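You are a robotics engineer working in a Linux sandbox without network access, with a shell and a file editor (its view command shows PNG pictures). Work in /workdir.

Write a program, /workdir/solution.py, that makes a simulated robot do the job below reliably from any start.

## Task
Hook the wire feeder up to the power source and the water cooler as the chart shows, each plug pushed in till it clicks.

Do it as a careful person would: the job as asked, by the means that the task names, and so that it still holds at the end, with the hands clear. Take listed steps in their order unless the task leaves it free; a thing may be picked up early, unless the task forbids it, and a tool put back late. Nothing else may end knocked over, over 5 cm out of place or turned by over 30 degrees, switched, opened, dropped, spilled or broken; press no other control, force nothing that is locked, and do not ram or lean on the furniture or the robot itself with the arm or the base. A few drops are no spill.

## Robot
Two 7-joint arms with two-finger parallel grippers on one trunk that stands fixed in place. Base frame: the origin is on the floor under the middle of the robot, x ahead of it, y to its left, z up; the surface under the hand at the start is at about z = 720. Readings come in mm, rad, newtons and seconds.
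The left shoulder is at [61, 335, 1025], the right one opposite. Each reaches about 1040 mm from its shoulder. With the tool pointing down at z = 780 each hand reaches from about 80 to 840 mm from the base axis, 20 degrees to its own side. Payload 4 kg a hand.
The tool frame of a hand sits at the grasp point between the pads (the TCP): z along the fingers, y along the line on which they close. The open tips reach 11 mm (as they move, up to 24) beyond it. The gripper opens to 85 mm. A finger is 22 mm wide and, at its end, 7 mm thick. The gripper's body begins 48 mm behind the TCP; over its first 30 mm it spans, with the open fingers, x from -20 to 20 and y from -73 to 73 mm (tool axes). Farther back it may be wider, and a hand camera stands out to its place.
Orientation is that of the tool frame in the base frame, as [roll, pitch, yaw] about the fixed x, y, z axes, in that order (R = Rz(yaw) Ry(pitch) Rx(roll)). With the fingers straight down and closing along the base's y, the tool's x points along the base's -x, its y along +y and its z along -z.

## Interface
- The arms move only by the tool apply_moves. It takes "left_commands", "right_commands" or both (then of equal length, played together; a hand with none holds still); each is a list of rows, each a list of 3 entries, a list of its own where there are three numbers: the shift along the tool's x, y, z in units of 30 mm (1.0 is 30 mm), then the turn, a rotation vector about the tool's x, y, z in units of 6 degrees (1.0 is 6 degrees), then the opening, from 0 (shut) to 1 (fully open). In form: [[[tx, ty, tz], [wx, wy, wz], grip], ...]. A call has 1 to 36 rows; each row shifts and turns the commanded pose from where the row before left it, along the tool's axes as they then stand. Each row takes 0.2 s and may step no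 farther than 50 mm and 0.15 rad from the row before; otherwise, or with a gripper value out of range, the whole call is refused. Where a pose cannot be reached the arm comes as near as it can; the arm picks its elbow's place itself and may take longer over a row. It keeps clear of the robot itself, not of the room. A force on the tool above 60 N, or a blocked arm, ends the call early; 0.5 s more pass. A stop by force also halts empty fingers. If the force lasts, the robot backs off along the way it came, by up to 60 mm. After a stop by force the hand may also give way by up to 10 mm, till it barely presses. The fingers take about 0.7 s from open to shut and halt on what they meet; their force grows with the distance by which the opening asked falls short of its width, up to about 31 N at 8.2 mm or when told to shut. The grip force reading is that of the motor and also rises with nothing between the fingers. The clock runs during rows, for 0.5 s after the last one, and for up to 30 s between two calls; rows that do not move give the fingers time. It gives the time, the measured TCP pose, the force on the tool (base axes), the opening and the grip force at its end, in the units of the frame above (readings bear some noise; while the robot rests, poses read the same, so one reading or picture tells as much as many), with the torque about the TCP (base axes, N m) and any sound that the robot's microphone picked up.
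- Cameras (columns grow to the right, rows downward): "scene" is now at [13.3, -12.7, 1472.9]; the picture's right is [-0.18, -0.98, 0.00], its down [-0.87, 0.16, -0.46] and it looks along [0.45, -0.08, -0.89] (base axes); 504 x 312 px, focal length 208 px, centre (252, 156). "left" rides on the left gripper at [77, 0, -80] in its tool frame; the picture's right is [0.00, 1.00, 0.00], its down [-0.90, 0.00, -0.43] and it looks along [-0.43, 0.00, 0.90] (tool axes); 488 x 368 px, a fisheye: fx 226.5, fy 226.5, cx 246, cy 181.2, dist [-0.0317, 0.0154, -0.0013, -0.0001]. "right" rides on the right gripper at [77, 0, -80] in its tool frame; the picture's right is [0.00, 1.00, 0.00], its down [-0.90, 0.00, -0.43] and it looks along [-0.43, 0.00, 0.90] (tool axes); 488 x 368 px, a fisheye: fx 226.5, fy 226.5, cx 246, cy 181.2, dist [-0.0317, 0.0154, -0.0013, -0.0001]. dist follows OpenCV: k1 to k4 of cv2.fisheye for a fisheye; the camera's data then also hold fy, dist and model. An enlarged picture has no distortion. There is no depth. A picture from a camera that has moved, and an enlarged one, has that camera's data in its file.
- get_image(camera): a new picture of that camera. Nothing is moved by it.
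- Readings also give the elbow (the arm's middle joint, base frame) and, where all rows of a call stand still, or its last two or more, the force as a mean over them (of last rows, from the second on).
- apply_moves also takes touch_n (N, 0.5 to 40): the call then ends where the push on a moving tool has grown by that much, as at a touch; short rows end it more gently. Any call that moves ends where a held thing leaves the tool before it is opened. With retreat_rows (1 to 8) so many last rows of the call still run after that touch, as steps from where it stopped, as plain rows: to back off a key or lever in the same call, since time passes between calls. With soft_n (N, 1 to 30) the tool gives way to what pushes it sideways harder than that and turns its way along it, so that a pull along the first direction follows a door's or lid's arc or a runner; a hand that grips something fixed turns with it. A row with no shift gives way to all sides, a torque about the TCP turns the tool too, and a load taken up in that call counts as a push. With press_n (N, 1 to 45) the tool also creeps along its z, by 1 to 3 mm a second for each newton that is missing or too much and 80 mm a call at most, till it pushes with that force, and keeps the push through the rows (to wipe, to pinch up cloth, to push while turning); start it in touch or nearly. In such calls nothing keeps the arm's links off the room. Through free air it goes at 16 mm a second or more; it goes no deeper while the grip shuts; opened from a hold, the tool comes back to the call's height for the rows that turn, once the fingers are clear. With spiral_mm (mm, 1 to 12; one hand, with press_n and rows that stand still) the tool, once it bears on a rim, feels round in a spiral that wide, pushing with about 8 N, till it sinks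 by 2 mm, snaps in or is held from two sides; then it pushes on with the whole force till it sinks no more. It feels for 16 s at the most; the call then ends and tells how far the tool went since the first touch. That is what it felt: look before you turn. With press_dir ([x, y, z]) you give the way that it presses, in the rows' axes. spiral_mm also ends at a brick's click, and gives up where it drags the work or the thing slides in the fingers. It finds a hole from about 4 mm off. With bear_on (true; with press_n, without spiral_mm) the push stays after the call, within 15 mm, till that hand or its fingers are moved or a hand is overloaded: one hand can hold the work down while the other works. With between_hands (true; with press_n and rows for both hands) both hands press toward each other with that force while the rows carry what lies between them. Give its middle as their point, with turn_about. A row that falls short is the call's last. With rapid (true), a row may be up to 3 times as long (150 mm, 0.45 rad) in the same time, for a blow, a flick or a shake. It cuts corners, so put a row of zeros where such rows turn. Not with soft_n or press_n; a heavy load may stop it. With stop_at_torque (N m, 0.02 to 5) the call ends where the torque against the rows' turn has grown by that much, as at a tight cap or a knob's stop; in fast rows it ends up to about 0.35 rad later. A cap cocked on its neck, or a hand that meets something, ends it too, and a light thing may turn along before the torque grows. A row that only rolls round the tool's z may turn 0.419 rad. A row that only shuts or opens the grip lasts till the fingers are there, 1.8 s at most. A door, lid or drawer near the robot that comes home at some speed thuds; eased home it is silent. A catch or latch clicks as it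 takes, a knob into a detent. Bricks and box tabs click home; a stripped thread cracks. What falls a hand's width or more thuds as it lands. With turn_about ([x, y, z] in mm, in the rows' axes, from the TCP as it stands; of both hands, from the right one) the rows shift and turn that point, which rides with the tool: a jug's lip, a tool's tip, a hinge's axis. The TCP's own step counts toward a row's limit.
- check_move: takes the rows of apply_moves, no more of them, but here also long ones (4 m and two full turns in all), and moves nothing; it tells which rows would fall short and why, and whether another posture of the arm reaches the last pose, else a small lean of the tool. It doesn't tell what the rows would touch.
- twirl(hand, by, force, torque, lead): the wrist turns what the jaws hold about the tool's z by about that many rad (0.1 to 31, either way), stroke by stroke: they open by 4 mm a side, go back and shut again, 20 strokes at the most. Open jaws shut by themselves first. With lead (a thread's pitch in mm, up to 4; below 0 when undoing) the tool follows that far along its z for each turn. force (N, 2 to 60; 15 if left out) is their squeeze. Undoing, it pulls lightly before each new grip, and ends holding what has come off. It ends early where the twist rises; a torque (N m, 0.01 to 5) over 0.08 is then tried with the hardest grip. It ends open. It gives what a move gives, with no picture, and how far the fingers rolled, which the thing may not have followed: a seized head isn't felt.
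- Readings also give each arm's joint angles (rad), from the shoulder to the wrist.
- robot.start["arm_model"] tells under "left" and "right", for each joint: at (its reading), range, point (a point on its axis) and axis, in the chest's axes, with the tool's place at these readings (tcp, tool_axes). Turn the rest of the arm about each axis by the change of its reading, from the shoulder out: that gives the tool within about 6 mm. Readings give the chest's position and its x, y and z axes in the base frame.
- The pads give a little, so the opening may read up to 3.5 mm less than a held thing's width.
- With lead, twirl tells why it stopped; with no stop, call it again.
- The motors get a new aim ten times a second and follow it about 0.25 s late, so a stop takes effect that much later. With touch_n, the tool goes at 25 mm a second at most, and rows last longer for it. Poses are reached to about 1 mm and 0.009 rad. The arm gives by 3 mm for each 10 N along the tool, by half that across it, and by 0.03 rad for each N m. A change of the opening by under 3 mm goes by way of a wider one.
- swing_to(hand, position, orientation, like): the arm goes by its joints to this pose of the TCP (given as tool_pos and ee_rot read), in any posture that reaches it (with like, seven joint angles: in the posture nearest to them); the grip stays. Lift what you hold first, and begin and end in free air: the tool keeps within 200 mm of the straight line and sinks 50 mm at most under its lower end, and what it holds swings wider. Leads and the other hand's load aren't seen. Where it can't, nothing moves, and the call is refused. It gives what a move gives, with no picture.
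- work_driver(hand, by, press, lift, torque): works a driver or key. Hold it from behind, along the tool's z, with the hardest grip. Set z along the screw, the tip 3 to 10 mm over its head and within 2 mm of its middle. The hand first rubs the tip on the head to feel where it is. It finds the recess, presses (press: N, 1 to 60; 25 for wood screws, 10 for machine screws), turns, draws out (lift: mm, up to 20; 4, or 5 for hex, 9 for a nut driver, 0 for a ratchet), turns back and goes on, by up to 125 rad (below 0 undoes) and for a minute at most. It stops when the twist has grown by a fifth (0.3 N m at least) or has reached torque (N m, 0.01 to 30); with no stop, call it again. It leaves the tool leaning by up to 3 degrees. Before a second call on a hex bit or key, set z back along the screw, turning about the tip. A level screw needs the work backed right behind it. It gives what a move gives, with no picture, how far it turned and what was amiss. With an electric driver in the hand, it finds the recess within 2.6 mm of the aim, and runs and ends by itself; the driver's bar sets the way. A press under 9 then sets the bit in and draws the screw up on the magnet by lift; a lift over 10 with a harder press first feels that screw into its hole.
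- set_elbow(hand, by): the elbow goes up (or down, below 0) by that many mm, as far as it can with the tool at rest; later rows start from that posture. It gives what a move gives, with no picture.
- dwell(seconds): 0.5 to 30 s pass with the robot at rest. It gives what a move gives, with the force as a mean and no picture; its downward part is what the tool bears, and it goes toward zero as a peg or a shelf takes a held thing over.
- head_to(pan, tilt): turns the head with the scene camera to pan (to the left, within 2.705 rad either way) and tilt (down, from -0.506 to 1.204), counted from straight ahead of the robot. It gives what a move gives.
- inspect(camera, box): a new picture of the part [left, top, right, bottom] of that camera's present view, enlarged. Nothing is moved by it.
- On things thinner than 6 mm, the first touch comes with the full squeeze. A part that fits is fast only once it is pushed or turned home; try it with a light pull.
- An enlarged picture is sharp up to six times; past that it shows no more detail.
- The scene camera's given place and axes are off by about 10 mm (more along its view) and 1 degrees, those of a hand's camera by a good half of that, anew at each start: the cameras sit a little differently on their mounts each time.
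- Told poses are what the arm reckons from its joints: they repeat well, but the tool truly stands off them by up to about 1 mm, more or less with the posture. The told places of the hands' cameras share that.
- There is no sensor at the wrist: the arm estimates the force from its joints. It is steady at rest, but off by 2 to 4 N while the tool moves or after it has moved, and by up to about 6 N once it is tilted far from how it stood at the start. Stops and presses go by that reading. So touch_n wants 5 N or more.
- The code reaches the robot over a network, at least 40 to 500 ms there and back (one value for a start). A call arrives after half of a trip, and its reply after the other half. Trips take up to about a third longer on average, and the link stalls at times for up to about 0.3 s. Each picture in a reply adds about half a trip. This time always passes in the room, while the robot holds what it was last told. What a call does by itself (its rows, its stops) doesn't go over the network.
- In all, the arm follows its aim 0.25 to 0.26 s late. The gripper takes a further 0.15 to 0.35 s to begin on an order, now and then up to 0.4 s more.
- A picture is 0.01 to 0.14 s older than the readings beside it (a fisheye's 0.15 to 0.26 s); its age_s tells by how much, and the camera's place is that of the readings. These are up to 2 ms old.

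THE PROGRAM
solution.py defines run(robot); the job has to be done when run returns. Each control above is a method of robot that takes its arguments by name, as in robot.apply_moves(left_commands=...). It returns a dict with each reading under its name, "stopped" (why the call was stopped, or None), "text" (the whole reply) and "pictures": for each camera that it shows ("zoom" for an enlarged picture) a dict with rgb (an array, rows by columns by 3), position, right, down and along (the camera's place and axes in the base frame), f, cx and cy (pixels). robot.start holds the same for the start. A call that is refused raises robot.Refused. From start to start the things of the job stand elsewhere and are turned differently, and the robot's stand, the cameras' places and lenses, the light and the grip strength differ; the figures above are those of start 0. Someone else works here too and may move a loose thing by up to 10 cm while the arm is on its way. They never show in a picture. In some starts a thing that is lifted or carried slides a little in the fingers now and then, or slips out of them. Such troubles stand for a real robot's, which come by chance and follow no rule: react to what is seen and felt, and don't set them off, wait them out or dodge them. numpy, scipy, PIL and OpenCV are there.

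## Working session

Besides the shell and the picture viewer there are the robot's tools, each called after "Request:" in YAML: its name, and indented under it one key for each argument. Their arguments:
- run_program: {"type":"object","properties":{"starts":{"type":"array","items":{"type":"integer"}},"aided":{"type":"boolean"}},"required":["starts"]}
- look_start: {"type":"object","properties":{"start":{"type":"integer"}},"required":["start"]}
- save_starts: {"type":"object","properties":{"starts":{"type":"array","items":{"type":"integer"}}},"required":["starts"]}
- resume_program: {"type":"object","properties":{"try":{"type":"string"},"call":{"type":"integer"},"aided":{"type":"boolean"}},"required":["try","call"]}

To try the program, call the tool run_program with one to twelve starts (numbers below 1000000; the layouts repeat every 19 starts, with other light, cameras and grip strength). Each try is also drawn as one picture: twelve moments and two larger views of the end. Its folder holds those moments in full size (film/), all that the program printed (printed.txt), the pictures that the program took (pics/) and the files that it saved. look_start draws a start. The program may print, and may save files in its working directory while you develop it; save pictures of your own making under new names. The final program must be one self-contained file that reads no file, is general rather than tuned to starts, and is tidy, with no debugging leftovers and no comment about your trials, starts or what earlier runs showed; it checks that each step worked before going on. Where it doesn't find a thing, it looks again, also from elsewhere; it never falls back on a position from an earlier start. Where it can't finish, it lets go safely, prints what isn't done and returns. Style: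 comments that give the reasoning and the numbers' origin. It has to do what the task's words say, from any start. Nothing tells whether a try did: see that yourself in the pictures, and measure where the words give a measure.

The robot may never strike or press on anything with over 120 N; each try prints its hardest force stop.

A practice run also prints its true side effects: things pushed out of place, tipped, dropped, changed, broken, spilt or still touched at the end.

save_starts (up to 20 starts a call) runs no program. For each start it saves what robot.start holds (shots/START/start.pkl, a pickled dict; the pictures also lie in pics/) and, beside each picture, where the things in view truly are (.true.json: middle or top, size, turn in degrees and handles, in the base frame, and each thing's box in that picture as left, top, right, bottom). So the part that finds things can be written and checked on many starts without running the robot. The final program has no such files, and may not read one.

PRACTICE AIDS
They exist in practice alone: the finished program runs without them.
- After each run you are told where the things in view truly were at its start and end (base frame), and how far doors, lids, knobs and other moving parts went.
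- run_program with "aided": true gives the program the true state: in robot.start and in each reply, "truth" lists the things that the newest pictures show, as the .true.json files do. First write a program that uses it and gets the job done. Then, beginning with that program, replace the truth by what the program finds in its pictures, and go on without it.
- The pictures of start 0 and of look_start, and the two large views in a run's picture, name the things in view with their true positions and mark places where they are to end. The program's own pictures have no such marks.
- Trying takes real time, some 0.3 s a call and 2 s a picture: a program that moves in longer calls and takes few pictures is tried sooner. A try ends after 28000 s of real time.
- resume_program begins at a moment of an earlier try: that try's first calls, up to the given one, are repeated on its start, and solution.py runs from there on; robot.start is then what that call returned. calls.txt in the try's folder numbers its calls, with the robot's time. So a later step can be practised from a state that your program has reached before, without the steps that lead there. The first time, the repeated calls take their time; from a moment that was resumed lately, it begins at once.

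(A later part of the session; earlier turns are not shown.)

```bash
cd /workdir; wc -l src/*.py; cat src/05_dbg.py src/10_head.py src/20_view.py src/30_rings.py
```

```text
   31 src/05_dbg.py
   95 src/10_head.py
   59 src/20_view.py
  106 src/30_rings.py
  270 src/40_plugs.py
  155 src/50_arm.py
   71 src/60_survey.py
  224 src/70_plan.py
  208 src/80_act.py
  131 src/90_job.py
 1350 total
import pickle as _pk, numpy as _np
_np.set_printoptions(precision=2, suppress=True, linewidth=220, legacy='1.25')
_LOG = []
_TRUTH = {}
_N = [0]
def dbg(*a):
    if not _LOG: _LOG.append(open('log.txt', 'w'))
    print(*[round(float(x), 2) if isinstance(x, float) else x for x in a], file=_LOG[0], flush=True)
def dbg_truth(reply):
    t = [x for x in (reply.get('truth') or []) if 'plug' in x['name']]
    if t: _TRUTH['plugs'] = t
def dbg_move(arm, r, options):
    dbg_truth(r)
    note = ' '.join(l for l in r['text'].split('\n') if l.startswith(('heard', 'the ')))
    dbg(f"      mv {r['time']:.0f}s", arm.side[0], arm.pos, _np.degrees(arm.angles(arm.frame)).round(1), 'F', arm.force, 'w', arm.width, options or '', (r['stopped'] or '')[:90], note[:150])
def dbg_view(arm, view, r):
    import cv2 as c
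    dbg_truth(r)
    _N[0] += 1
    view.num = _N[0]
    pic = dict(list(r['pictures'].values())[0])
    pic['png'] = c.imencode('.png', _np.asarray(pic.pop('rgb'))[:, :, ::-1])[1].tobytes()
    d = dict(pic=pic, truth=[x for x in (r.get('truth') or []) if 'plug' in x['name']], num=_N[0])
    if arm: d.update(side=arm.side, mount=arm.mount, pos=arm.pos, frame=arm.frame, width=arm.width, machines={k: (m.middle, m.yaw) for k, m in arm.machines.items()})
    with open('views.pkl', 'ab') as f: _pk.dump(d, f)
    dbg('      view', _N[0])
def dbg_err(p):
    T = [t for t in _TRUTH.get('plugs', []) if t['name'].startswith(p.colour)]
    if not T: return ''
    t = min(T, key=lambda t: _np.linalg.norm(t['centre'] - p.middle))
    return 'ERR ' + str(_np.r_[(p.middle - t['centre']) @ p.frame, (_np.degrees(p.yaw) - t['yaw'] - 90 + 180) % 360 - 180, _np.degrees(p.rise) - t['tilt'] + 90].round(1))
"""Hook the wire feeder up to the power source and the water cooler.

The chart joins like with like (POWER black, CONTROL yellow, COLD blue, HOT red), and every socket
is ringed in the colour of its lead.  The program

1. finds the eight rings with the head camera, then measures them with each hand's camera, which
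   also tells how that camera really sits on its mount;
2. takes one plug at a time: looks for the loose plugs afresh (a lead moves whenever one of its ends
   is carried), grips the best placed one, measures how it sits in the fingers, and pushes it into
   its socket till it clicks;
3. looks at all the sockets once more, mends what is amiss, and draws the hands back.

Lengths are in mm, angles in rad, forces in N; places are in the base frame unless said otherwise.
"""
from collections import namedtuple
from itertools import product

import cv2
import numpy as np
from scipy.optimize import least_squares
from scipy.spatial import cKDTree
from scipy.spatial.transform import Rotation

# ---------------------------------------------------------------------------------------------
# The equipment.  Its sizes were measured by triangulation in enlarged hand-camera pictures.
# ---------------------------------------------------------------------------------------------
BENCH_Z = 720.0          # nominal bench height, from the robot's description
SOCKET_UP = 50.0         # socket centres above the bench
LEDGE_UP = 80.0          # top of the ledge that carries the socket panel
LEDGE_DEPTH = 60.0       # from the panel back to the machine's tall front
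RING_RADIUS = 14.3

# For each machine: its middle's offset to the left of the feeder's (a guide for the search only),
# and its sockets with their offsets to the left of its own middle.
MACHINES = {
    'power source': (300.0, {'black': 40.0, 'yellow': -40.0}),
    'wire feeder': (0.0, {'yellow': 105.0, 'black': 35.0, 'blue': -35.0, 'red': -105.0}),
    'water cooler': (-300.0, {'red': 40.0, 'blue': -40.0}),
}

# The chart: each lead with the machines that it joins (left one first), the hand on that side, and
# the radii of its plug's body (to the corners) and pin.
Lead = namedtuple('Lead', 'machines hand radius pin_radius')
LEADS = {
    'yellow': Lead(('power source', 'wire feeder'), 'left', 11.0, 5.5),
    'black': Lead(('power source', 'wire feeder'), 'left', 12.0, 4.5),
    'red': Lead(('wire feeder', 'water cooler'), 'right', 10.0, 3.0),
    'blue': Lead(('wire feeder', 'water cooler'), 'right', 10.0, 3.0),
}

# A plug is an eight-sided body with a pin in front and a conical boot behind.
TO_FLATS = np.cos(np.pi / 8)
HALF_BODY = 21.0
PIN_LENGTH = 14.0
BOOT_LENGTH = 14.0
CABLE_RADIUS = 4.0

UP = np.array([0.0, 0.0, 1.0])
CAMERA_IN_TOOL = np.array([77.0, 0.0, -80.0])
FINGERS_DOWN = np.diag([-1.0, 1.0, -1.0])     # the hand's camera is then on the robot's side


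def unit(v):
    return v / np.linalg.norm(v, axis=-1, keepdims=True)


def turned(yaw, rise=0.0, roll=0.0):
    """The frame whose x heads by yaw, climbs by rise, and is rolled about itself by roll."""
    return Rotation.from_euler('ZYX', [yaw, -rise, roll]).as_matrix()


def tool_frame(yaw=0.0, rise=0.0, roll=0.0):
    """Fingers down, turned as a whole; with rise > 0 they point ahead and the wrist leans back."""
    return turned(yaw, rise, roll) @ FINGERS_DOWN


def wrapped(angle, about=0.0):
    return (angle - about + np.pi) % (2 * np.pi) - np.pi + about


class Machine:
    """A socket panel: its middle at socket height, and the heading of its inward normal."""

    def __init__(self, name, middle, yaw=0.0):
        self.name, self.middle, self.yaw = name, np.array(middle, float), yaw
        self.offsets = MACHINES[name][1]

    @property
    def frame(self):
        return turned(self.yaw)

    def socket(self, colour):
        return self.middle + self.frame[:, 1] * self.offsets[colour]


# ---------------------------------------------------------------------------------------------
# Pictures
# ---------------------------------------------------------------------------------------------
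class View:
    """A picture with its camera.  mount (shift, rotation vector; camera axes) corrects the told pose."""

    def __init__(self, picture, mount=None):
        self.rgb = np.asarray(picture['rgb'], np.float32)
        self.size = np.array(self.rgb.shape[1::-1])
        self.told_pos = np.array(picture['position'], float)
        u, _, vt = np.linalg.svd(np.array([picture['right'], picture['down'], picture['along']], float).T)
        self.told_axes = u @ vt
        self.focal = np.array([picture['f'], picture.get('fy', picture['f'])])
        self.centre = np.array([picture['cx'], picture['cy']])
        self.fisheye = np.array(picture['dist']) if picture.get('model') == 'fisheye' else None
        self.remount(np.zeros(6) if mount is None else mount)

    def remount(self, mount):
        self.pos = self.told_pos + self.told_axes @ mount[:3]
        self.axes = self.told_axes @ Rotation.from_rotvec(mount[3:]).as_matrix()

    def project(self, points):
        q = (np.asarray(points) - self.pos) @ self.axes
        if self.fisheye is None:
            return q[..., :2] / np.maximum(q[..., 2:], 1e-3) * self.focal + self.centre
        radial = np.maximum(np.linalg.norm(q[..., :2], axis=-1, keepdims=True), 1e-9)
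        angle = np.arctan2(radial, q[..., 2:])
        bent = angle * np.polyval([*self.fisheye[::-1], 1.0], angle ** 2)
        return q[..., :2] / radial * bent * self.focal + self.centre

    def shows(self, pixels, margin=2):
        inside = np.all((pixels > margin) & (pixels < self.size - margin), axis=-1)
        if self.fisheye is not None:         # the image circle ends about 1.05 rad off the axis
            inside &= np.linalg.norm((pixels - self.centre) / self.focal, axis=-1) < 1.0
        return inside

    def sample(self, pixels, image=None):
        """Interpolated values of the picture, or of a map of its size; pixel centres are at +0.5."""
        image = self.rgb if image is None else image
        grid = np.clip(pixels - 0.5, -10, 2000).astype(np.float32)
        values = cv2.remap(image, grid.reshape(-1, grid.shape[-2], 2), None, cv2.INTER_LINEAR)
        return values.reshape(grid.shape[:-1] + image.shape[2:])

    def box_round(self, points):
        """The box for inspect that holds these points."""
        pixels = self.project(points).reshape(-1, 2)
        low = np.clip(pixels.min(0), 0, self.size - 30)
        high = np.clip(pixels.max(0), low + 30, self.size)
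        return [int(v) for v in (*low, *high)]


def level_grid(xs, ys, z):
    return np.stack(np.broadcast_arrays(xs[:, None], ys[None, :], z), axis=-1).astype(float)


def corners(middle, half):
    return np.asarray(middle) + np.array(np.meshgrid(*[[-h, h] for h in half])).reshape(3, -1).T


# ---------------------------------------------------------------------------------------------
# Finding the sockets
# ---------------------------------------------------------------------------------------------
# A ring's red, green and blue as parts of those of the white panel round it.
RING_TINT = {'black': (0.27, 0.27, 0.27), 'yellow': (0.98, 0.82, 0.30),
             'blue': (0.38, 0.55, 0.92), 'red': (1.00, 0.38, 0.33)}


def find_machine(view, name, near, reach):
    """Search round near (+- reach in x and y) for the machine's row of rings; None if it isn't seen.

    The picture is laid onto the level plane at socket height.  Seen from about 45 degrees above, a
    ring stays nearly round there, so each place is scored by its colour against its surround.
    """
    step, rim = 2.0, 140.0
    xs = near[0] + np.arange(-reach[0] - 30, reach[0] + 30.1, step)
    ys = near[1] + np.arange(-reach[1] - rim, reach[1] + rim + 0.1, step)
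    flat = view.sample(view.project(level_grid(xs, ys, near[2])))
    dx, dy = np.mgrid[-12:13, -12:13] * step
    radius = np.hypot(dx, dy)

    def mean_over(mask):
        return cv2.filter2D(flat, -1, (mask / mask.sum()).astype(np.float32)) + 1.0

    ring = mean_over((radius > 5) & (radius < 11))
    band = (radius > 18) & (radius < 23)
    sides = [mean_over(band & (dy > 2 * abs(dx))), mean_over(band & (-dy > 2 * abs(dx))),
             mean_over(band & (-dx > abs(dy)))]          # the label stands on the fourth side
    total = np.zeros(flat.shape[:2], np.float32)
    offsets = MACHINES[name][1]
    for colour, offset in offsets.items():
        misfit = np.max([np.sum((ring / side - RING_TINT[colour]) ** 2, -1) for side in sides], axis=0)
        score = np.exp(-misfit / 0.15).astype(np.float32)
        # Some slack, as a machine may stand askew and the camera's told place is rough.
        score = 0.8 * cv2.dilate(score, np.ones((7, 5), np.uint8)) + 0.2 * score
        total += np.roll(score, -round(offset / step), axis=1) / len(offsets)
    total[:, abs(ys - near[1]) > reach[1]] = 0
    i, j = np.unravel_index(np.argmax(total), total.shape)
    return Machine(name, [xs[i], ys[j], near[2]]) if total[i, j] > 0.55 else None


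def measure_ring(view, guess, frame, reach=10):
    """The pixel of the centre of the ring near guess, from its outline; None unless it is seen whole."""
    across = frame[:, 1]
    span = np.arange(-17 - reach, 18 + reach)
    patch = view.project(guess + span[None, :, None] * across + span[:, None, None] * UP)
    if not view.shows(view.project(guess), margin=12):
        return None
    # The panel is bright in all three channels and every ring is dark in at least one.
    template = (np.hypot(*np.mgrid[-17:18, -17:18]) > RING_RADIUS).astype(np.float32)
    match = cv2.matchTemplate(view.sample(patch).min(-1), template, cv2.TM_CCOEFF_NORMED)
    _, likeness, _, (col, row) = cv2.minMaxLoc(match)
    if likeness < 0.75:
        return None
    centre = guess + (col - reach) * across + (row - reach) * UP
    angles = np.linspace(0, 2 * np.pi, 48, endpoint=False)
    spokes = np.outer(np.cos(angles), across) + np.outer(np.sin(angles), UP)
    radii = RING_RADIUS + np.linspace(-3.5, 3.5, 29)
    basis = np.c_[np.cos(angles), np.sin(angles), np.ones_like(angles)]
    for _ in range(2):
        profile = view.sample(view.project(centre + spokes[:, None] * radii[:, None])).min(-1)
        inner, outer = profile[:, :3].mean(1), profile[:, -3:].mean(1)
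        white = np.clip((profile - inner[:, None]) / np.maximum(outer - inner, 1)[:, None], 0, 1)
        edge = radii[-1] - 7.0 * white.mean(1)
        clear = outer - inner > 0.6 * np.median(outer - inner)
        if clear.sum() < 42:
            return None
        circle = np.linalg.lstsq(basis[clear], edge[clear], rcond=None)[0]
        centre = centre + circle[0] * across + circle[1] * UP
    return view.project(centre) if np.std((basis @ circle - edge)[clear]) < 0.4 else None


def adjust(views, machines, mount):
    """Fit the camera's mount and the machines' poses to the rings seen in all the views.

    Returns the mount and the sightings that fit, as (view, machine, colour); the machines and the
    views are updated in place.
    """
    def apply(x):
        for view in views:
            view.remount(x[:6])
        for k, machine in enumerate(machines):
            machine.middle, machine.yaw = np.array([x[7 + 3 * k], x[8 + 3 * k], x[6]]), x[9 + 3 * k]

    start = np.r_[mount, machines[0].middle[2], np.ravel([[*m.middle[:2], m.yaw] for m in machines])]
    apply(start)
    seen = [(view, machine, colour, measure_ring(view, machine.socket(colour), machine.frame))
            for view in views for machine in machines for colour in machine.offsets]
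    seen = [s for s in seen if s[3] is not None]
    if not seen:
        return mount, []

    def misfit(x):
        apply(x)
        pixels = [(view.project(machine.socket(colour)) - pixel) / 0.4 for view, machine, colour, pixel in seen]
        # What is known beforehand: a mount is off by about 6 mm (more along the view) and 0.6
        # degrees, the bench is near its told height, and the machines face the robot.
        known = [x[:3] / [6, 6, 10], x[3:6] / 0.012, [(x[6] - BENCH_Z - SOCKET_UP) / 0.5], x[9::3] / 0.1,
                 (x[7:] - start[7:]) / 100]
        return np.concatenate(pixels + known)

    fit = least_squares(misfit, start, loss='soft_l1', f_scale=2.0, x_scale='jac')
    errors = np.linalg.norm(misfit(fit.x)[:2 * len(seen)].reshape(-1, 2), axis=1)
    return fit.x[:6], [s[:3] for s, error in zip(seen, errors) if error < 4]
```

```bash
cd /workdir; cat src/40_plugs.py src/50_arm.py
```

```text
# ---------------------------------------------------------------------------------------------
# Finding the plugs
# ---------------------------------------------------------------------------------------------
class Plug:
    """A plug's pose: the middle of its body, and a frame whose x points along the pin."""

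    def __init__(self, colour, middle, frame, score=0.0):
        self.colour, self.middle, self.frame, self.score = colour, np.array(middle, float), frame, score
        self.radius = LEADS[colour].radius * TO_FLATS

    @property
    def axis(self):
        return self.frame[:, 0]

    @property
    def yaw(self):
        return np.arctan2(self.axis[1], self.axis[0])

    @property
    def rise(self):
        return np.arcsin(self.axis[2])

    @property
    def tip(self):
        return self.middle + self.axis * (HALF_BODY + PIN_LENGTH)

    def place(self, local):
        return self.middle + np.asarray(local) @ self.frame.T

    def changed(self, x):
        """Shifted by x[:3] along its own axes, and turned by x[3:] about its own y and z."""
        turn = Rotation.from_rotvec([0, x[3], x[4]]).as_matrix()
        return Plug(self.colour, self.place(x[:3]), self.frame @ turn, self.score)


def ramp(value, low, high):
    return np.clip((value - low) / (high - low), 0, 1)


def colour_maps(view):
    """For each lead, how much each pixel looks like it (0 to 1).

    Colours are taken relative to the bench, which fills most of every picture and so gives both
    the colour cast and the exposure.  Shade changes brightness but hardly the ratios used here.
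    """
    if not hasattr(view, 'maps'):
        rgb = cv2.GaussianBlur(view.rgb, (0, 0), 0.7) + 3.0
        r, g, b = rgb[::3, ::3].reshape(-1, 3).T
        tan = (g / r > 0.70) & (g / r < 0.97) & (b / r > 0.42) & (b / r < 0.80) & (r > 0.4 * np.percentile(r, 95))
        pixels = np.c_[r, g, b][tan] if tan.sum() > 200 else np.percentile(r, 90) * np.array([[1, 0.83, 0.6]])
        bench = np.median(pixels / pixels[:, :1], axis=0) * np.percentile(pixels[:, 0], 65)
        r, g, b = np.moveaxis(rgb / bench.astype(np.float32), -1, 0)
        # Relative to the bench the plugs are about: yellow (1.3, 1.25, 0.3), red (1.1, 0.38, 0.4),
        # blue (0.32, 0.6, 1.4), black (0.29, 0.31, 0.38).  Deep shade on the bench is as dark as the
        # last, but warmer; the limit runs midway between the colours measured on the two.
        dark = np.interp(b / r, [0.55, 0.8, 1.0, 1.15, 1.3], [0.2, 0.31, 0.41, 0.56, 0.62]).astype(np.float32)
        view.maps = {'yellow': ramp(b / g, 0.7, 0.48) * ramp(g / r, 0.76, 0.85) * ramp(g, 0.22, 0.35),
                     'red': ramp(g / r, 0.8, 0.6) * ramp(b / g, 0.65, 0.85) * ramp(r, 0.2, 0.35),
                     'blue': ramp(b / r, 1.7, 2.4) * ramp(b, 0.3, 0.5),
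                     'black': ramp(r / dark, 1.15, 0.87) * ramp(b / r, 1.9, 1.55) * ramp(g / r, 0.7, 0.82)}
    return view.maps


def fingertip_reach(opening):
    """How far the tips reach beyond the TCP: they swing on an arc, from 11 mm (open) to 24 mm."""
    return 11.0 + np.sqrt(57.0 ** 2 - (opening / 2 - 6.5) ** 2) - 44.2


def hidden_by_hand(view):
    """The part of a hand camera's picture that its own gripper covers, a little oversize."""
    if not hasattr(view, 'covered'):
        mask = np.zeros(view.rgb.shape[:2], np.uint8)
        half, tip = view.opening / 2, fingertip_reach(view.opening)
        parts = [corners([0, 0, -70], [40, 75, 6])]
        for side in (-1, 1):
            pad = corners([0, side * (half + 5), tip - 18], [13, 7, 20])
            joint = corners([0, side * (half + 17), tip - 45], [16, 18, 10])
            knuckle = corners([0, side * 42, -70], [21, 33, 5])
            parts += [np.vstack([pad, joint]), np.vstack([joint, knuckle])]
        for part in parts:
            # Straight edges bend in a fisheye, so points between the corners are drawn too.
            part = ((part[:, None] + part[None]) / 2).reshape(-1, 3)
            pixels = np.clip(view.project(view.tool_pos + part @ view.tool_frame.T), -5000, 5000)
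            cv2.fillConvexPoly(mask, cv2.convexHull(pixels.astype(np.int32)), 1)
        view.covered = mask.astype(np.float32)
    return view.covered


def colour_at(views, colour, points):
    """The least likeness to the colour among the views that see each point (0 if none does).

    A view in which another lead shows there has no say, as that lead may just be in front.
    """
    least, seen_at_all = np.ones(points.shape[:-1], np.float32), np.zeros(points.shape[:-1], bool)
    for view in views:
        pixels, maps = view.project(points), colour_maps(view)
        hidden = hidden_by_hand(view) + sum(maps[other] for other in maps if other not in (colour, 'black'))
        seen = view.shows(pixels) & (view.sample(pixels, hidden) < 0.5)
        least = np.where(seen, np.minimum(least, view.sample(pixels, maps[colour])), least)
        seen_at_all |= seen
    return least * seen_at_all


def find_plugs(views, colour, xs, ys):
    """Rough poses of this colour's plugs over the grid xs, ys, the most plug-like first.

    The views are laid onto level planes at several heights; only at a thing's own height do they
    agree.  A plug is a filled box there, clear on both sides, with its cable leaving at one end.
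    """
    step, radius = xs[1] - xs[0], LEADS[colour].radius * TO_FLATS
    dx, dy = np.mgrid[-24:25, -24:25] * step
    yaws = np.arange(36) * np.pi / 18
    kernels = []
    for yaw in yaws:
        along, across = dx * np.cos(yaw) + dy * np.sin(yaw), abs(dy * np.cos(yaw) - dx * np.sin(yaw))
        body = abs(along) < HALF_BODY - 2
        parts = [(0.5, body & (across < radius / 2)), (0.5, body & (across >= radius / 2) & (across < radius - 1)),
                 (-0.5, body & (across > radius + 3) & (across < radius + 8)),
                 (-0.3, (along > HALF_BODY + 5) & (along < HALF_BODY + 22) & (across < 4)),
                 (-0.2, (along < -HALF_BODY - 5) & (along > -HALF_BODY - 14) & (across > 7) & (across < 14)),
                 (0.25, (along < -HALF_BODY - 3) & (along > -HALF_BODY - 20) & (across < 2.5))]
        kernels.append(sum(weight * part / part.sum() for weight, part in parts).astype(np.float32))
    heights = BENCH_Z + radius + np.array([0.0, 10, 20, 30, 40])
    scores = []
    for z in heights:
        layer = colour_at(views, colour, level_grid(xs, ys, z))
        lying = 0.03 * (z == heights[0])         # where the views can't tell, a plug lies on the bench
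        scores.append([cv2.filter2D(layer, -1, k, borderType=cv2.BORDER_CONSTANT) + lying for k in kernels])
    scores = np.array(scores)
    plugs = []
    while len(plugs) < 5:
        h, a, i, j = np.unravel_index(np.argmax(scores), scores.shape)
        if scores[h, a, i, j] < 0.62:
            break
        plugs.append(Plug(colour, [xs[i], ys[j], heights[h]], turned(yaws[a]), float(scores[h, a, i, j])))
        offset = (level_grid(xs, ys, heights[h]) - plugs[-1].middle) @ plugs[-1].frame
        scores[..., (abs(offset[..., 0]) < 36) & (abs(offset[..., 1]) < 15)] = 0
    return plugs


def outline(view, plug, rims, spacing):
    """Points (plug frame) along the outline of the convex body with these rims, and outward normals."""
    pixels = view.project(plug.place(rims))
    order = cv2.convexHull(pixels.astype(np.float32), returnPoints=False).ravel()
    points, normals = [], []
    for a, b in zip(order, np.roll(order, -1)):
        count = max(1, int(np.linalg.norm(rims[b] - rims[a]) / spacing))
        normal = unit((pixels[b] - pixels[a])[::-1] * [1, -1] + 1e-9)
        normal *= np.sign(normal @ (pixels[a] - pixels.mean(0)))
        points += [rims[a] + (rims[b] - rims[a]) * t for t in (np.arange(count) + 0.5) / count]
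        normals += [normal] * count
    return np.array(points), np.array(normals)


def prism(radius, first, last, sides, roll=0.0):
    angles = (np.arange(sides) + 0.5) * 2 * np.pi / sides + roll
    return np.array([(x, radius * np.cos(a), radius * np.sin(a)) for x in (first, last) for a in angles])


def find_edges(view, plug, points, normals, reach, of_body):
    """Where the picture's edge lies near each point along its normal, within reach mm.

    Gives the edge's pixel and a weight.  The body's outline has to have the lead's colour inside and
    something else outside; any other edge is just the steepest change of colour.
    """
    scale = view.focal[0] / np.linalg.norm(plug.middle - view.pos)         # pixels to a mm
    half = int(np.ceil(reach * scale)) + 3
    steps = np.arange(-half, half + 1.0)
    start = view.project(plug.place(points))
    lines = start[:, None] + steps[:, None] * normals[:, None]
    tangent = normals[:, None, ::-1] * [1, -1]
    rgb = sum(view.sample(lines + k * tangent) for k in (-1, 0, 1)) / 3
    change = np.zeros(lines.shape[:2])
    change[:, 1:-1] = np.linalg.norm(rgb[:, 2:] - rgb[:, :-2], axis=-1)
    merit = change / (change + 12.0)
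    if of_body:
        likeness = view.sample(lines, colour_maps(view)[plug.colour])
        merit *= np.clip(np.roll(likeness, 2, 1) - np.roll(likeness, -2, 1), 0, 1)
    merit *= np.exp(-0.5 * (steps / half) ** 2) * (abs(steps) <= half - 3)
    best = np.clip(merit.argmax(1), 3, 2 * half - 3)
    rows = np.arange(len(points))
    near = best[:, None] + np.arange(-2, 3)
    pull = change[rows[:, None], near] ** 2 + 1e-6
    edge = start + ((pull * steps[near]).sum(1) / pull.sum(1))[:, None] * normals
    return edge, ramp(merit[rows, best], 0.15, 0.5) * view.shows(edge)


def fit_plug(views, plug, slack, state='loose', roll=0.0):
    """Fit the plug's pose to its edges in the views; its score is then the part of them that fit.

    slack is the uncertainty of the given pose, as in Plug.changed.  A loose or seated plug is taken
    as round, as it may be rolled any way.  A held one is near enough for its corners to be used, and
    its pin and rear face too: they tell its pitch, which one view otherwise shows poorly.
    """
    first, total, held = plug, np.zeros(5), state == 'held'
    radius = LEADS[plug.colour].radius
    body = prism(radius, -HALF_BODY, HALF_BODY, 8, roll) if held else prism(0.97 * radius, -HALF_BODY, HALF_BODY, 16)
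    pin = prism(LEADS[plug.colour].pin_radius, HALF_BODY, HALF_BODY + PIN_LENGTH, 16)
    for reach in (7.0, 5.0, 3.0, 2.0, 1.2, 1.2):
        found = []
        for view in views:
            points, normals = outline(view, plug, body, 2.0)
            if held:                             # beside the pads the outline is lost in their shade
                clear = (points[:, 0] > HALF_BODY - 0.1) | (points[:, 0] < -13)
            else:
                clear = view.sample(view.project(plug.place(points))[None], hidden_by_hand(view))[0] < 0.5
            if state == 'seated':                # its front merges with the ring of the same colour
                clear &= points[:, 0] < 5
            groups = [(points[clear], normals[clear], True)]
            if held and reach <= 3:
                points, normals = outline(view, plug, pin, 1.5)
                past_body = cv2.convexHull(view.project(plug.place(body)).astype(np.float32))
                clear = np.array([cv2.pointPolygonTest(past_body, tuple(p), True) < -3
                                  for p in view.project(plug.place(points))])
                groups.append((points[clear], normals[clear], False))
                points, normals = outline(view, plug, body[:8], 1.5)
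                groups.append((points[points[:, 2] > 5], normals[points[:, 2] > 5], False))
            for points, normals, of_body in groups:
                if len(points):
                    found.append((view, points, normals, *find_edges(view, plug, points, normals, reach, of_body)))
        if not found:
            return Plug(first.colour, first.middle, first.frame)

        def distances(x):
            """From each model point to its edge, in mm at the plug."""
            trial = first.changed(x)
            return np.concatenate([np.sum((view.project(trial.place(points)) - edge) * normals, 1) *
                                   np.linalg.norm(trial.middle - view.pos) / view.focal[0]
                                   for view, points, normals, edge, _ in found])

        weights = np.concatenate([f[4] for f in found])
        noise = reach / (4 if held else 2)
        for _ in range(4):                       # Gauss-Newton, with stray edges weighted down
            errors = distances(total)
            slope = np.array([(distances(total + d) - errors) / 1e-4 for d in np.eye(5) * 1e-4]).T
            trust = weights / (1 + (errors / noise) ** 2) ** 2 / noise ** 2
            prior = 1 / np.asarray(slack, float) ** 2
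            total -= np.linalg.solve(slope.T @ (slope * trust[:, None]) + np.diag(prior),
                                     slope.T @ (trust * errors) + prior * total)
        plug = first.changed(total)
    plug.score = float(np.mean((weights > 0.3) / (1 + (distances(total) / (0.6 if held else 1.3)) ** 4)))
    return plug


def fit_loose(views, guess):
    """As fit_plug, but the plug is taken to lie flat on the bench unless the views speak against it."""
    free = fit_plug(views, guess, [10, 10, 10, 0.3, 0.3])
    # It is let down along the nearest camera's line of sight, so that it stays in place in that picture.
    sight = free.middle - min((view.pos for view in views), key=lambda pos: np.linalg.norm(pos - free.middle))
    middle = free.middle + sight * (BENCH_Z + free.radius + 0.3 - free.middle[2]) / sight[2]
    flat = fit_plug(views, Plug(free.colour, middle, turned(free.yaw)), [10, 10, 0.2, 0.01, 0.3])
    return free if free.score > flat.score + 0.08 and free.middle[2] > flat.middle[2] + 2.5 else flat


def fit_held(view, guess):
    """As fit_plug, for a plug that the pads hold by its flats or its corners, and that may have slid."""
    def best_of(guesses, slack, rolls):
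        return max((fit_plug([view], plug, slack, 'held', roll) for plug in guesses for roll in rolls),
                   key=lambda plug: plug.score)

    rolls = np.arange(4) * np.pi / 16
    best = best_of([guess], [4, 2, 1.5, 0.08, 0.015], rolls)
    if best.score < 0.7:
        others = [guess.changed(np.array([along, 0, up, pitch, 0]))
                  for along in (0, -8, 8) for up in (0, -5) for pitch in (0, -0.25, 0.25)]
        slid = best_of([best_of(others, [8, 2, 5, 0.25, 0.015], rolls[::2])], [8, 2, 5, 0.25, 0.015], rolls)
        best = slid if slid.score > best.score + 0.05 else best
    return best


# ---------------------------------------------------------------------------------------------
# The arms
# ---------------------------------------------------------------------------------------------
class Trouble(Exception):
    """A step didn't work; the text says what was seen or felt."""


# Two postures for a hand that points down, elbow up (both arms read alike), each with the yaws that
# it then reaches, counted outward.  In the second the last joint stands near its stop; in the first
# the wrist is flipped over, which brings that joint to the middle of its range.
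POSTURES = [([-0.7, 0.5, -1.1, 1.6, 0.5 - np.pi, -1.4, 2.6 - np.pi], (-1.6, 1.9)),
            ([-0.7, 0.5, -1.1, 1.6, 0.5, 1.4, 2.6], (-0.8, 1.9))]


class Arm:
    """One arm with its camera.  Rows are steps from the commanded pose, so that is kept as aim."""

    def __init__(self, robot, side):
        self.robot, self.side = robot, side
        self.outward = 1.0 if side == 'left' else -1.0
        self.colours = [colour for colour, lead in LEADS.items() if lead.hand == side]
        self.yaw_range = POSTURES[-1][1]
        self.mount = np.zeros(6)
        self.machines = {}               # as measured by this arm, in whose reckoning they are used
        self.heard_click = False
        self.read(robot.start)
        self.aim_here()
        self.grip = min(self.width / 85.0, 1.0)
        self.lens = robot.start['pictures'][side]
        self.lens_tool = self.pos, self.frame

    def read(self, reply):
        if self.side + '_tool_pos' in reply:
            self.pos = np.array(reply[self.side + '_tool_pos'], float)
            self.frame = Rotation.from_euler('xyz', reply[self.side + '_ee_rot']).as_matrix()
            self.force = np.array(reply[self.side + '_force'], float)
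            self.width = reply[self.side + '_gripper_width']
        for line in reply['text'].splitlines():
            self.heard_click |= line.startswith('heard') and ('snap' in line or 'click' in line)
        return reply

    @property
    def holding(self):
        return self.width > 85 * self.grip + 2

    def aim_here(self):
        self.aim_pos, self.aim_frame = self.pos, self.frame

    @staticmethod
    def angles(frame):
        """Inverse of tool_frame."""
        return Rotation.from_matrix(frame @ FINGERS_DOWN).as_euler('ZYX') * [1, -1, 1]

    def rows_through(self, poses, step):
        """Rows from the aim through the poses, and the pose after each row."""
        rows, path = [], []
        pos, frame = self.aim_pos, self.aim_frame
        for goal_pos, goal_frame in poses:
            first_pos, first, last = pos, self.angles(frame), self.angles(goal_frame)
            # Turns keep pace with shifts and stay under the 0.15 rad that a row may take.
            count = int(np.ceil(max(np.linalg.norm(goal_pos - pos) / step,
                                    np.abs(last - first).sum() / min(0.13, 0.02 + step / 200), 1e-6)))
            for k in np.arange(1, count + 1) / count:
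                next_pos = first_pos + k * (goal_pos - first_pos)
                next_frame = tool_frame(*(first + k * (last - first)))
                turn = Rotation.from_matrix(frame.T @ next_frame).as_rotvec()
                rows.append([(frame.T @ (next_pos - pos) / 30).tolist(), (turn / np.radians(6)).tolist(), self.grip])
                pos, frame = next_pos, next_frame
                path.append((pos, frame))
        return rows, path

    def play(self, rows, **options):
        reply = self.read(self.robot.apply_moves(**{self.side + '_commands': rows}, **options))
        dbg_move(self, reply, options)  #DBG
        return reply

    def move(self, *poses, step=30.0, **options):
        """Go through (place, frame) poses in straight lines, step mm to a row; gives why it stopped, if so."""
        rows, path = self.rows_through([(np.asarray(p, float), f) for p, f in poses], step)
        for k in range(0, len(rows), 36):
            stopped = self.play(rows[k:k + 36], **options)['stopped']
            self.aim_pos, self.aim_frame = path[:k + 36][-1]
            # After a stop, or a pose out of reach, the robot counts on from where the tool is.
            if stopped or np.linalg.norm(self.pos - self.aim_pos) > 12 or self.twist_from(self.aim_frame) > 0.12:
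                self.aim_here()
                return stopped or 'it fell short'
        return None

    def twist_from(self, frame):
        return Rotation.from_matrix(self.frame.T @ frame).magnitude()

    def travel(self, *poses, step=30.0, **options):
        """A move through free air, which has to arrive."""
        for _ in range(2):
            stopped = self.move(*poses, step=step, **options)
            if stopped:
                raise Trouble(f'the {self.side} hand was stopped on its way: {stopped}')
            if np.linalg.norm(self.pos - poses[-1][0]) < 2.0 and self.twist_from(poses[-1][1]) < 0.02:
                return                           # twice what poses are reached to
            self.aim_here()
            poses = poses[-1:]

    def press(self, direction, force, **options):
        """Stand and push along a direction for 2.4 s."""
        self.play([[[0, 0, 0], [0, 0, 0], self.grip]] * 12, press_n=force,
                  press_dir=(self.aim_frame.T @ direction).tolist(), **options)
        self.aim_here()

    def set_opening(self, width):
        self.grip = float(np.clip(width / 85.0, 0, 1))
        self.play([[[0, 0, 0], [0, 0, 0], self.grip]])

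    def look(self, around=None):
        """A picture from the hand: the whole view, or an enlarged one that holds the given points."""
        if around is None:
            reply = self.robot.get_image(camera=self.side)
        else:
            pos, frame = self.lens_tool
            as_at_start = (np.asarray(around) - self.pos) @ self.frame @ frame.T + pos
            box = View(self.lens, self.mount).box_round(as_at_start)
            reply = self.robot.inspect(camera=self.side, box=box)
        self.read(reply)
        view = View(reply['pictures'][self.side if around is None else 'zoom'], self.mount)
        view.tool_pos, view.tool_frame, view.opening = self.pos, self.frame, self.width
        dbg_view(self, view, reply)  #DBG
        return view

    def raised(self, height):
        """The present pose, lifted to at least this height above the bench."""
        return np.array([*self.aim_pos[:2], max(self.aim_pos[2], BENCH_Z + height)]), self.aim_frame

    def take_posture(self):
        """Swing into the best posture that the robot finds a way to, high up and back from the machines."""
        self.move(([380, 350 * self.outward, BENCH_Z + 360], tool_frame()))
        orientation = Rotation.from_matrix(tool_frame()).as_euler('xyz').tolist()
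        for like, yaw_range in POSTURES:
            for x, y, up in [(380, 400, 360), (380, 280, 360), (300, 330, 300), (400, 330, 440)]:
                try:
                    reply = self.robot.swing_to(hand=self.side, position=[x, y * self.outward, BENCH_Z + up],
                                                orientation=orientation, like=like)
                except self.robot.Refused:
                    dbg('swing refused', self.side, x, y, up)  #DBG
                    continue
                self.read(reply)
                self.aim_here()
                dbg('swung', self.side, np.array(reply[self.side + '_joint angles']), reply['time'], reply['stopped'])  #DBG
                if np.all(abs(np.array(reply[self.side + '_joint angles'][4:]) - like[4:]) < 1.3):
                    self.yaw_range = yaw_range
                    return

    def park(self):
        """Up, then back to its own side: out of the head camera's view and of the other arm's way."""
        self.travel(self.raised(180), ([380, 430 * self.outward, BENCH_Z + 270], tool_frame()), step=40)
```

```bash
cd /workdir; cat src/60_survey.py src/70_plan.py
```

```text
# ---------------------------------------------------------------------------------------------
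# The survey
# ---------------------------------------------------------------------------------------------
def spot_machines(robot):
    """Rough poses of the three machines from the head camera (good to about 30 mm)."""
    bench = np.array([640.0, 0.0, BENCH_Z + SOCKET_UP])     # within the arms' reach, ahead of the robot

    def search(whole, name, near, reach):
        box = whole.box_round(corners(near, [reach[0] + 30, reach[1] + 140, 20]))
        reply = robot.inspect(camera='scene', box=box)
        view = View(reply['pictures']['zoom'])
        dbg_view(None, view, reply)  #DBG
        return find_machine(view, name, near, reach)

    for pan, tilt in [(0.0, 0.9), (0.25, 0.75), (-0.25, 1.05)]:
        reply = robot.head_to(pan=pan, tilt=tilt)
        if 'scene' not in reply.get('pictures', {}):
            reply = robot.get_image(camera='scene')
        whole = View(reply['pictures']['scene'])
        feeder = search(whole, 'wire feeder', bench, (200, 200))
        if feeder is None:
            continue
        found = {name: feeder if name == feeder.name else search(whole, name, feeder.middle + [0, offset, 0], (70, 70))
                 for name, (offset, _) in MACHINES.items()}
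        if all(found.values()):
            return found
    raise Trouble("the sockets weren't found")


def survey(arm, rough):
    """Measure the sockets on this arm's side together with the mount of its camera.

    Shifts of the hand alone would leave the camera's offset unknown, so the hand also turns and
    leans between the pictures.
    """
    colours = arm.colours
    machines = [Machine(name, rough[name].middle) for name in LEADS[colours[0]].machines]
    outer, feeder = machines if arm.side == 'left' else machines[::-1]
    views = []

    def look_at(machine, back, up, yaw=0.0, rise=0.0):
        pair = np.mean([machine.socket(c) for c in colours], axis=0)
        yaw *= arm.outward
        arm.travel((pair + turned(yaw) @ [-back, 0, up], tool_frame(yaw, rise)), step=40)
        views.append(arm.look())
        return views[-1]

    # First from a distance that is safe in spite of the head camera's error.
    for machine in (outer, feeder):
        for back, up in [(100, 110), (80, 150), (130, 90)]:
            found = find_machine(look_at(machine, back, up), machine.name, machine.middle, (50, 50))
            if found is not None:
                machine.middle = found.middle
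                break
    arm.mount, seen = adjust(views, machines, arm.mount)
    if {m.name for _, m, _ in seen} != {m.name for m in machines}:
        raise Trouble(f"the {arm.side} hand's camera didn't find the sockets")
    # The turned views are taken with the fingertips above the ledge, whatever the mount's error.
    stations = [(feeder, 60, 45, 0.0, 0.0), (feeder, 80, 70, 0.6, 0.0), (feeder, 80, 70, -0.45, 0.0),
                (outer, 90, 45, 0.0, 0.3), (outer, 80, 70, 0.6, 0.0), (outer, 70, 90, -0.45, -0.2),
                (outer, 60, 45, 0.0, 0.0)]
    for station in stations:
        look_at(*station)
        arm.mount, seen = adjust(views, machines, arm.mount)
    for machine in machines:
        if sum(m is machine for _, m, _ in seen) < 6:
            raise Trouble(f"the {machine.name}'s sockets couldn't be measured")
    arm.machines = {m.name: m for m in machines}
    dbg('survey', arm.side, arm.mount, len(seen), [(m.middle, np.degrees(m.yaw)) for m in machines])  #DBG


# ---------------------------------------------------------------------------------------------
# Room for the hand
# ---------------------------------------------------------------------------------------------
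Grasp = namedtuple('Grasp', 'pos frame opening cost')


def hand_points(opening):
    """Points on the hand's outer surface, in its tool frame.

    The outline is from the robot's description and from the hand camera's pictures: the fingers
    thicken from 7 mm at the tip to the knuckles, which span 73 mm a side at any opening.
    """
    half, back = opening / 2, np.arange(0, 101, 4.0)
    knots = [0, 10, 30, 48, 68, 85]
    wide = np.interp(back, knots, [11, 11, 12, 14, 20, 20])
    outer = np.interp(back, knots, [half + 7, half + 14, half + 18, half + 32, min(half + 48, 73), 73])
    z = fingertip_reach(opening) - back
    fingers = [np.c_[wide * a, side * (half + b * (outer - half)), z]
               for side in (-1, 1) for a in (-1, -0.5, 0, 0.5, 1) for b in (0, 0.33, 0.67, 1)]
    round_ = np.linspace(0, 2 * np.pi, 12, endpoint=False)
    wrist = [(48 * np.cos(a), 48 * np.sin(a), z) for a in round_ for z in (-78, -150, -230, -320)]
    return np.vstack([*fingers, wrist, corners(CAMERA_IN_TOOL, [28, 50, 30])])


def room_to_machines(points, machines):
    """The least distance to the machines, each taken as an endless wall with a ledge."""
    room = np.inf
    for machine in machines.values():
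        x, _, z = ((points - machine.middle) @ machine.frame).T
        room = min(room, np.minimum(np.maximum(-x, z + SOCKET_UP - LEDGE_UP), LEDGE_DEPTH - x).min())
    return room


def balls(plug):
    """The plug, pin and boot as a row of balls (x, y, z, radius)."""
    along = np.arange(-HALF_BODY - BOOT_LENGTH, HALF_BODY + PIN_LENGTH, 4.0)
    radius = np.where(abs(along) < HALF_BODY - 4, plug.radius, CABLE_RADIUS + 1.5)
    return np.c_[plug.middle + np.outer(along, plug.axis), radius]


def cable_balls(points):
    return np.c_[points, np.full(len(points), CABLE_RADIUS)]


def seated_plug(machine, colour):
    """A plug that is home: its body bears on the panel."""
    return Plug(colour, machine.socket(colour) - machine.frame[:, 0] * HALF_BODY, machine.frame)


def seated_balls(machine, colour):
    """A plug that is home, with its half of the lead as far as that hangs in the air.  A lead is stiff
    and stands out in a half circle; a short one hardly sags, a long one reaches the bench."""
    plug = seated_plug(machine, colour)
    ends = {name: MACHINES[name][0] + MACHINES[name][1][colour] for name in LEADS[colour].machines}
    half_span = np.mean(list(ends.values())) - ends[machine.name]
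    arc = np.linspace(0, np.pi / 2, 50)
    sag = np.interp(abs(half_span), [77, 152], [8, SOCKET_UP - CABLE_RADIUS])
    cable = np.c_[-HALF_BODY - BOOT_LENGTH - 0.93 * abs(half_span) * np.sin(arc), half_span * (1 - np.cos(arc)),
                  -sag * np.sin(arc) ** 2]
    return np.vstack([balls(plug), cable_balls(plug.place(cable[cable[:, 2] > -30]))])


def plan_grasps(arm, middle, yaw, rise, radius, fixed, loose):
    """The ways to grip a round thing across its axis, the best first.

    The hand must clear the machines and the fixed balls, and should clear the loose ones.  Its
    camera stays on the cable's side and its wrist never leans toward the pin, since a plug could
    not be brought to its socket otherwise.
    """
    if not arm.yaw_range[0] <= yaw * arm.outward <= arm.yaw_range[1]:
        return []
    fixed, loose = [things[np.linalg.norm(things[:, :3] - middle, axis=1) < 150]
                    for things in (np.vstack([np.zeros((0, 4)), *group]) for group in (fixed, loose))]
    grasps, axis, shut = [], turned(yaw, rise)[:, 0], hand_points(2 * radius)
    for gap in (8.0, 4.0):                       # between each pad and the thing, on the way down
        opened = hand_points(2 * (radius + gap))
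        hand = cKDTree(opened)
        for lean, roll, along in product((0.1, 0.28, 0.45), (0.0, 0.25, -0.25), (0.0, -7.0, 7.0, -12.0)):
            frame = tool_frame(yaw, max(rise, 0) + lean, roll)
            # The fingers reach 8 mm past the axis, or less where the bench is in the way.
            pos = middle + along * axis - frame[:, 2] * (fingertip_reach(2 * radius) - 8)
            lowest = pos[2] + (shut @ frame[2]).min()
            past = 8 - max(0.0, BENCH_Z + min(2.5, radius / 3) - lowest) / -frame[2, 2]
            pos = pos - frame[:, 2] * (8 - past)
            hard, soft = [np.min(hand.query((things[:, :3] - pos) @ frame)[0] - things[:, 3], initial=np.inf)
                          for things in (fixed, loose)]
            room = min(hard, room_to_machines(pos + opened @ frame.T, arm.machines))
            if room > 3 and past > 1:
                # A plain grip costs 0, and each mm that is missing from a comfortable margin about 1.
                cost = (max(0, 8 - room) + 2 * max(0, 2 - soft) + max(0, 5 - past) + 8 * (lean - 0.1) +
                        10 * abs(roll) + (along / 8) ** 2 + (8 - gap) / 3)
                grasps.append(Grasp(pos, frame, 2 * (radius + gap), cost))
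    return sorted(grasps, key=lambda grasp: grasp.cost)


# ---------------------------------------------------------------------------------------------
# What lies on the bench
# ---------------------------------------------------------------------------------------------
# Places for the hand, as (back from the panel, outward from the feeder's middle, up from the
# sockets).  The first set sees the whole of one arm's half; the others see it from elsewhere.
LOOKOUTS = [((130, 340, 180), (160, 185, 180), (130, 30, 180)),
            ((90, 420, 150), (110, 240, 140), (150, 100, 150)),
            ((170, 300, 150), (80, 130, 150), (140, -40, 150))]


class Bench:
    """The plugs and cables on one arm's half of the bench."""

    def __init__(self, arm, views, clicked):
        self.arm, self.views, self.feeder = arm, views, arm.machines['wire feeder']
        self.seated = {(name, colour): seated_balls(arm.machines[name], colour)
                       for name, colour in clicked if name in arm.machines}
        self.loose, self.half_in, self.cables = [], {}, {}
        for colour in LEADS:
            self.search(colour)

    def area(self, colour):
        """The bench is about 290 mm deep in front of the panels.  The other arm's leads only matter
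        near the feeder, where they may be in the way."""
        outward = np.arange(-150, 560 if colour in self.arm.colours else 180, 2.5)
        return self.feeder.middle[0] + np.arange(-300, 10, 2.5), np.sort(self.feeder.middle[1] + self.arm.outward * outward)

    def search(self, colour):
        xs, ys = self.area(colour)
        plugs = []
        for guess in find_plugs(self.views, colour, xs, ys):
            plug = fit_loose(self.views, guess)
            dbg('   found', colour, guess.score, plug.score, plug.middle, np.degrees([plug.yaw, plug.rise]), dbg_err(plug))  #DBG
            if guess.score + plug.score > 1.4 and all(np.linalg.norm(plug.middle - p.middle) > 16 for p in plugs):
                plugs.append(plug)
        open_ends = 2 - sum(c == colour for _, c in self.seated)
        for plug in plugs:
            socket = self.socket_of(plug)
            if socket not in self.seated and open_ends > 0:
                open_ends -= 1
                if socket:
                    self.half_in[socket] = plug
                else:
                    self.loose.append(plug)
        grid = level_grid(xs, ys, BENCH_Z + CABLE_RADIUS)
        likeness = colour_at(self.views, colour, grid)
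        # A cable's middle line is a ridge of the blurred map.
        near, wide = cv2.GaussianBlur(likeness, (0, 0), 0.8), cv2.GaussianBlur(likeness, (0, 0), 3.0)
        points = grid[(near > 0.55) & (near - wide > 0.25) & (near > 0.85 * cv2.dilate(near, np.ones((3, 3))))]
        for plug in plugs:
            local = (points - plug.middle) @ plug.frame
            points = points[(abs(local[:, 0]) > HALF_BODY + BOOT_LENGTH) | (abs(local[:, 1]) > plug.radius + 8)]
        self.cables[colour] = points

    def socket_of(self, plug):
        """The socket whose mouth holds this plug's pin, if any."""
        for name, machine in self.arm.machines.items():
            if plug.colour in machine.offsets:
                tip = (plug.tip - machine.socket(plug.colour)) @ machine.frame
                if tip[0] > -8 and np.hypot(*tip[1:]) < 14:
                    return name, plug.colour
        return None

    def open_machines(self, colour):
        return [self.arm.machines[name] for name in LEADS[colour].machines
                if (name, colour) not in self.seated and (name, colour) not in self.half_in]

    def obstacles(self, colour, but=None):
        """The fixed and the loose balls that a hand on this lead has to mind."""
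        # While its other end is loose, a lead doesn't stand out in its half circle.
        fixed = [things[things[:, 3] > CABLE_RADIUS] if c == colour else things for (_, c), things in self.seated.items()]
        fixed += [balls(plug) for plug in self.half_in.values() if plug is not but]
        loose = [balls(plug) for plug in self.loose if plug is not but]
        return fixed, loose + [cable_balls(points) for c, points in self.cables.items() if but or c != colour]

    def grasps(self, plug, seen_as=None, also_fixed=()):
        pose, (fixed, loose) = seen_as or plug, self.obstacles(plug.colour, but=plug)
        return plan_grasps(self.arm, pose.middle, pose.yaw, pose.rise, pose.radius, fixed + list(also_fixed), loose)

    def machine_for(self, plug):
        """Of a lead's two loose ends the left one, looking along the pins, goes to the left machine."""
        machines = self.open_machines(plug.colour)
        partner = [p for p in self.loose if p.colour == plug.colour and p is not plug]
        if len(machines) == 2 and partner:
            heading = plug.axis + partner[0].axis + [0.5, 0, 0]      # ahead, where the pins disagree
            return machines[0] if np.cross(heading, plug.middle - partner[0].middle)[2] > 0 else machines[1]
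        return min(machines, key=lambda machine: np.linalg.norm(machine.socket(plug.colour) - plug.middle))

    def would_cover(self, plug):
        """The other leads with a plug that could no longer be gripped well once this one is in."""
        extra = [seated_balls(self.machine_for(plug), plug.colour)]
        covered = set()
        for other in self.loose:
            if other.colour != plug.colour:
                before, after = self.grasps(other), self.grasps(other, also_fixed=extra)
                if before and (not after or after[0].cost > before[0].cost + 6):
                    covered.add(other.colour)
        return covered

    def lying_on(self, colour):
        """The other loose leads that lie across this one, and that it would carry along.

        At a crossing the upper lead's colour interrupts the lower one's: it has that on both sides.
        """
        grid = level_grid(*self.area(colour), BENCH_Z + 2 * CABLE_RADIUS)
        spots = dict.fromkeys({plug.colour for plug in self.loose} - {colour}, 0)
        for view in self.views:
            own = colour_at([view], colour, grid) > 0.6
            between = np.zeros_like(own)
            for angle, cells in product(np.arange(16) * np.pi / 16, (4, 6, 9)):
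                near, far = (np.rint(n * np.array([np.cos(angle), np.sin(angle)])).astype(int) for n in (cells, cells + 2))
                between |= np.all([np.roll(own, shift, (0, 1)) for shift in (near, -near, far, -far)], axis=0)
            for other in spots:
                spots[other] += np.sum(between & ~own & (colour_at([view], other, grid) > 0.8))
        dbg('   lying on', colour, spots)  #DBG
        return {other for other, count in spots.items() if count >= 6}


def search_bench(arm, lookouts, clicked):
    feeder, views = arm.machines['wire feeder'], []
    places = [feeder.middle + [-back, out * arm.outward, up] for back, out, up in lookouts]
    arm.grip = 1.0                               # open, the fingers hide less
    for place in places[::1 if abs(places[0][1] - arm.pos[1]) < abs(places[-1][1] - arm.pos[1]) else -1]:
        arm.travel(arm.raised(130), (place, tool_frame()), step=40)
        views.append(arm.look())
    dbg('bench', arm.side, sorted(clicked))  #DBG
    return Bench(arm, views, clicked)
```

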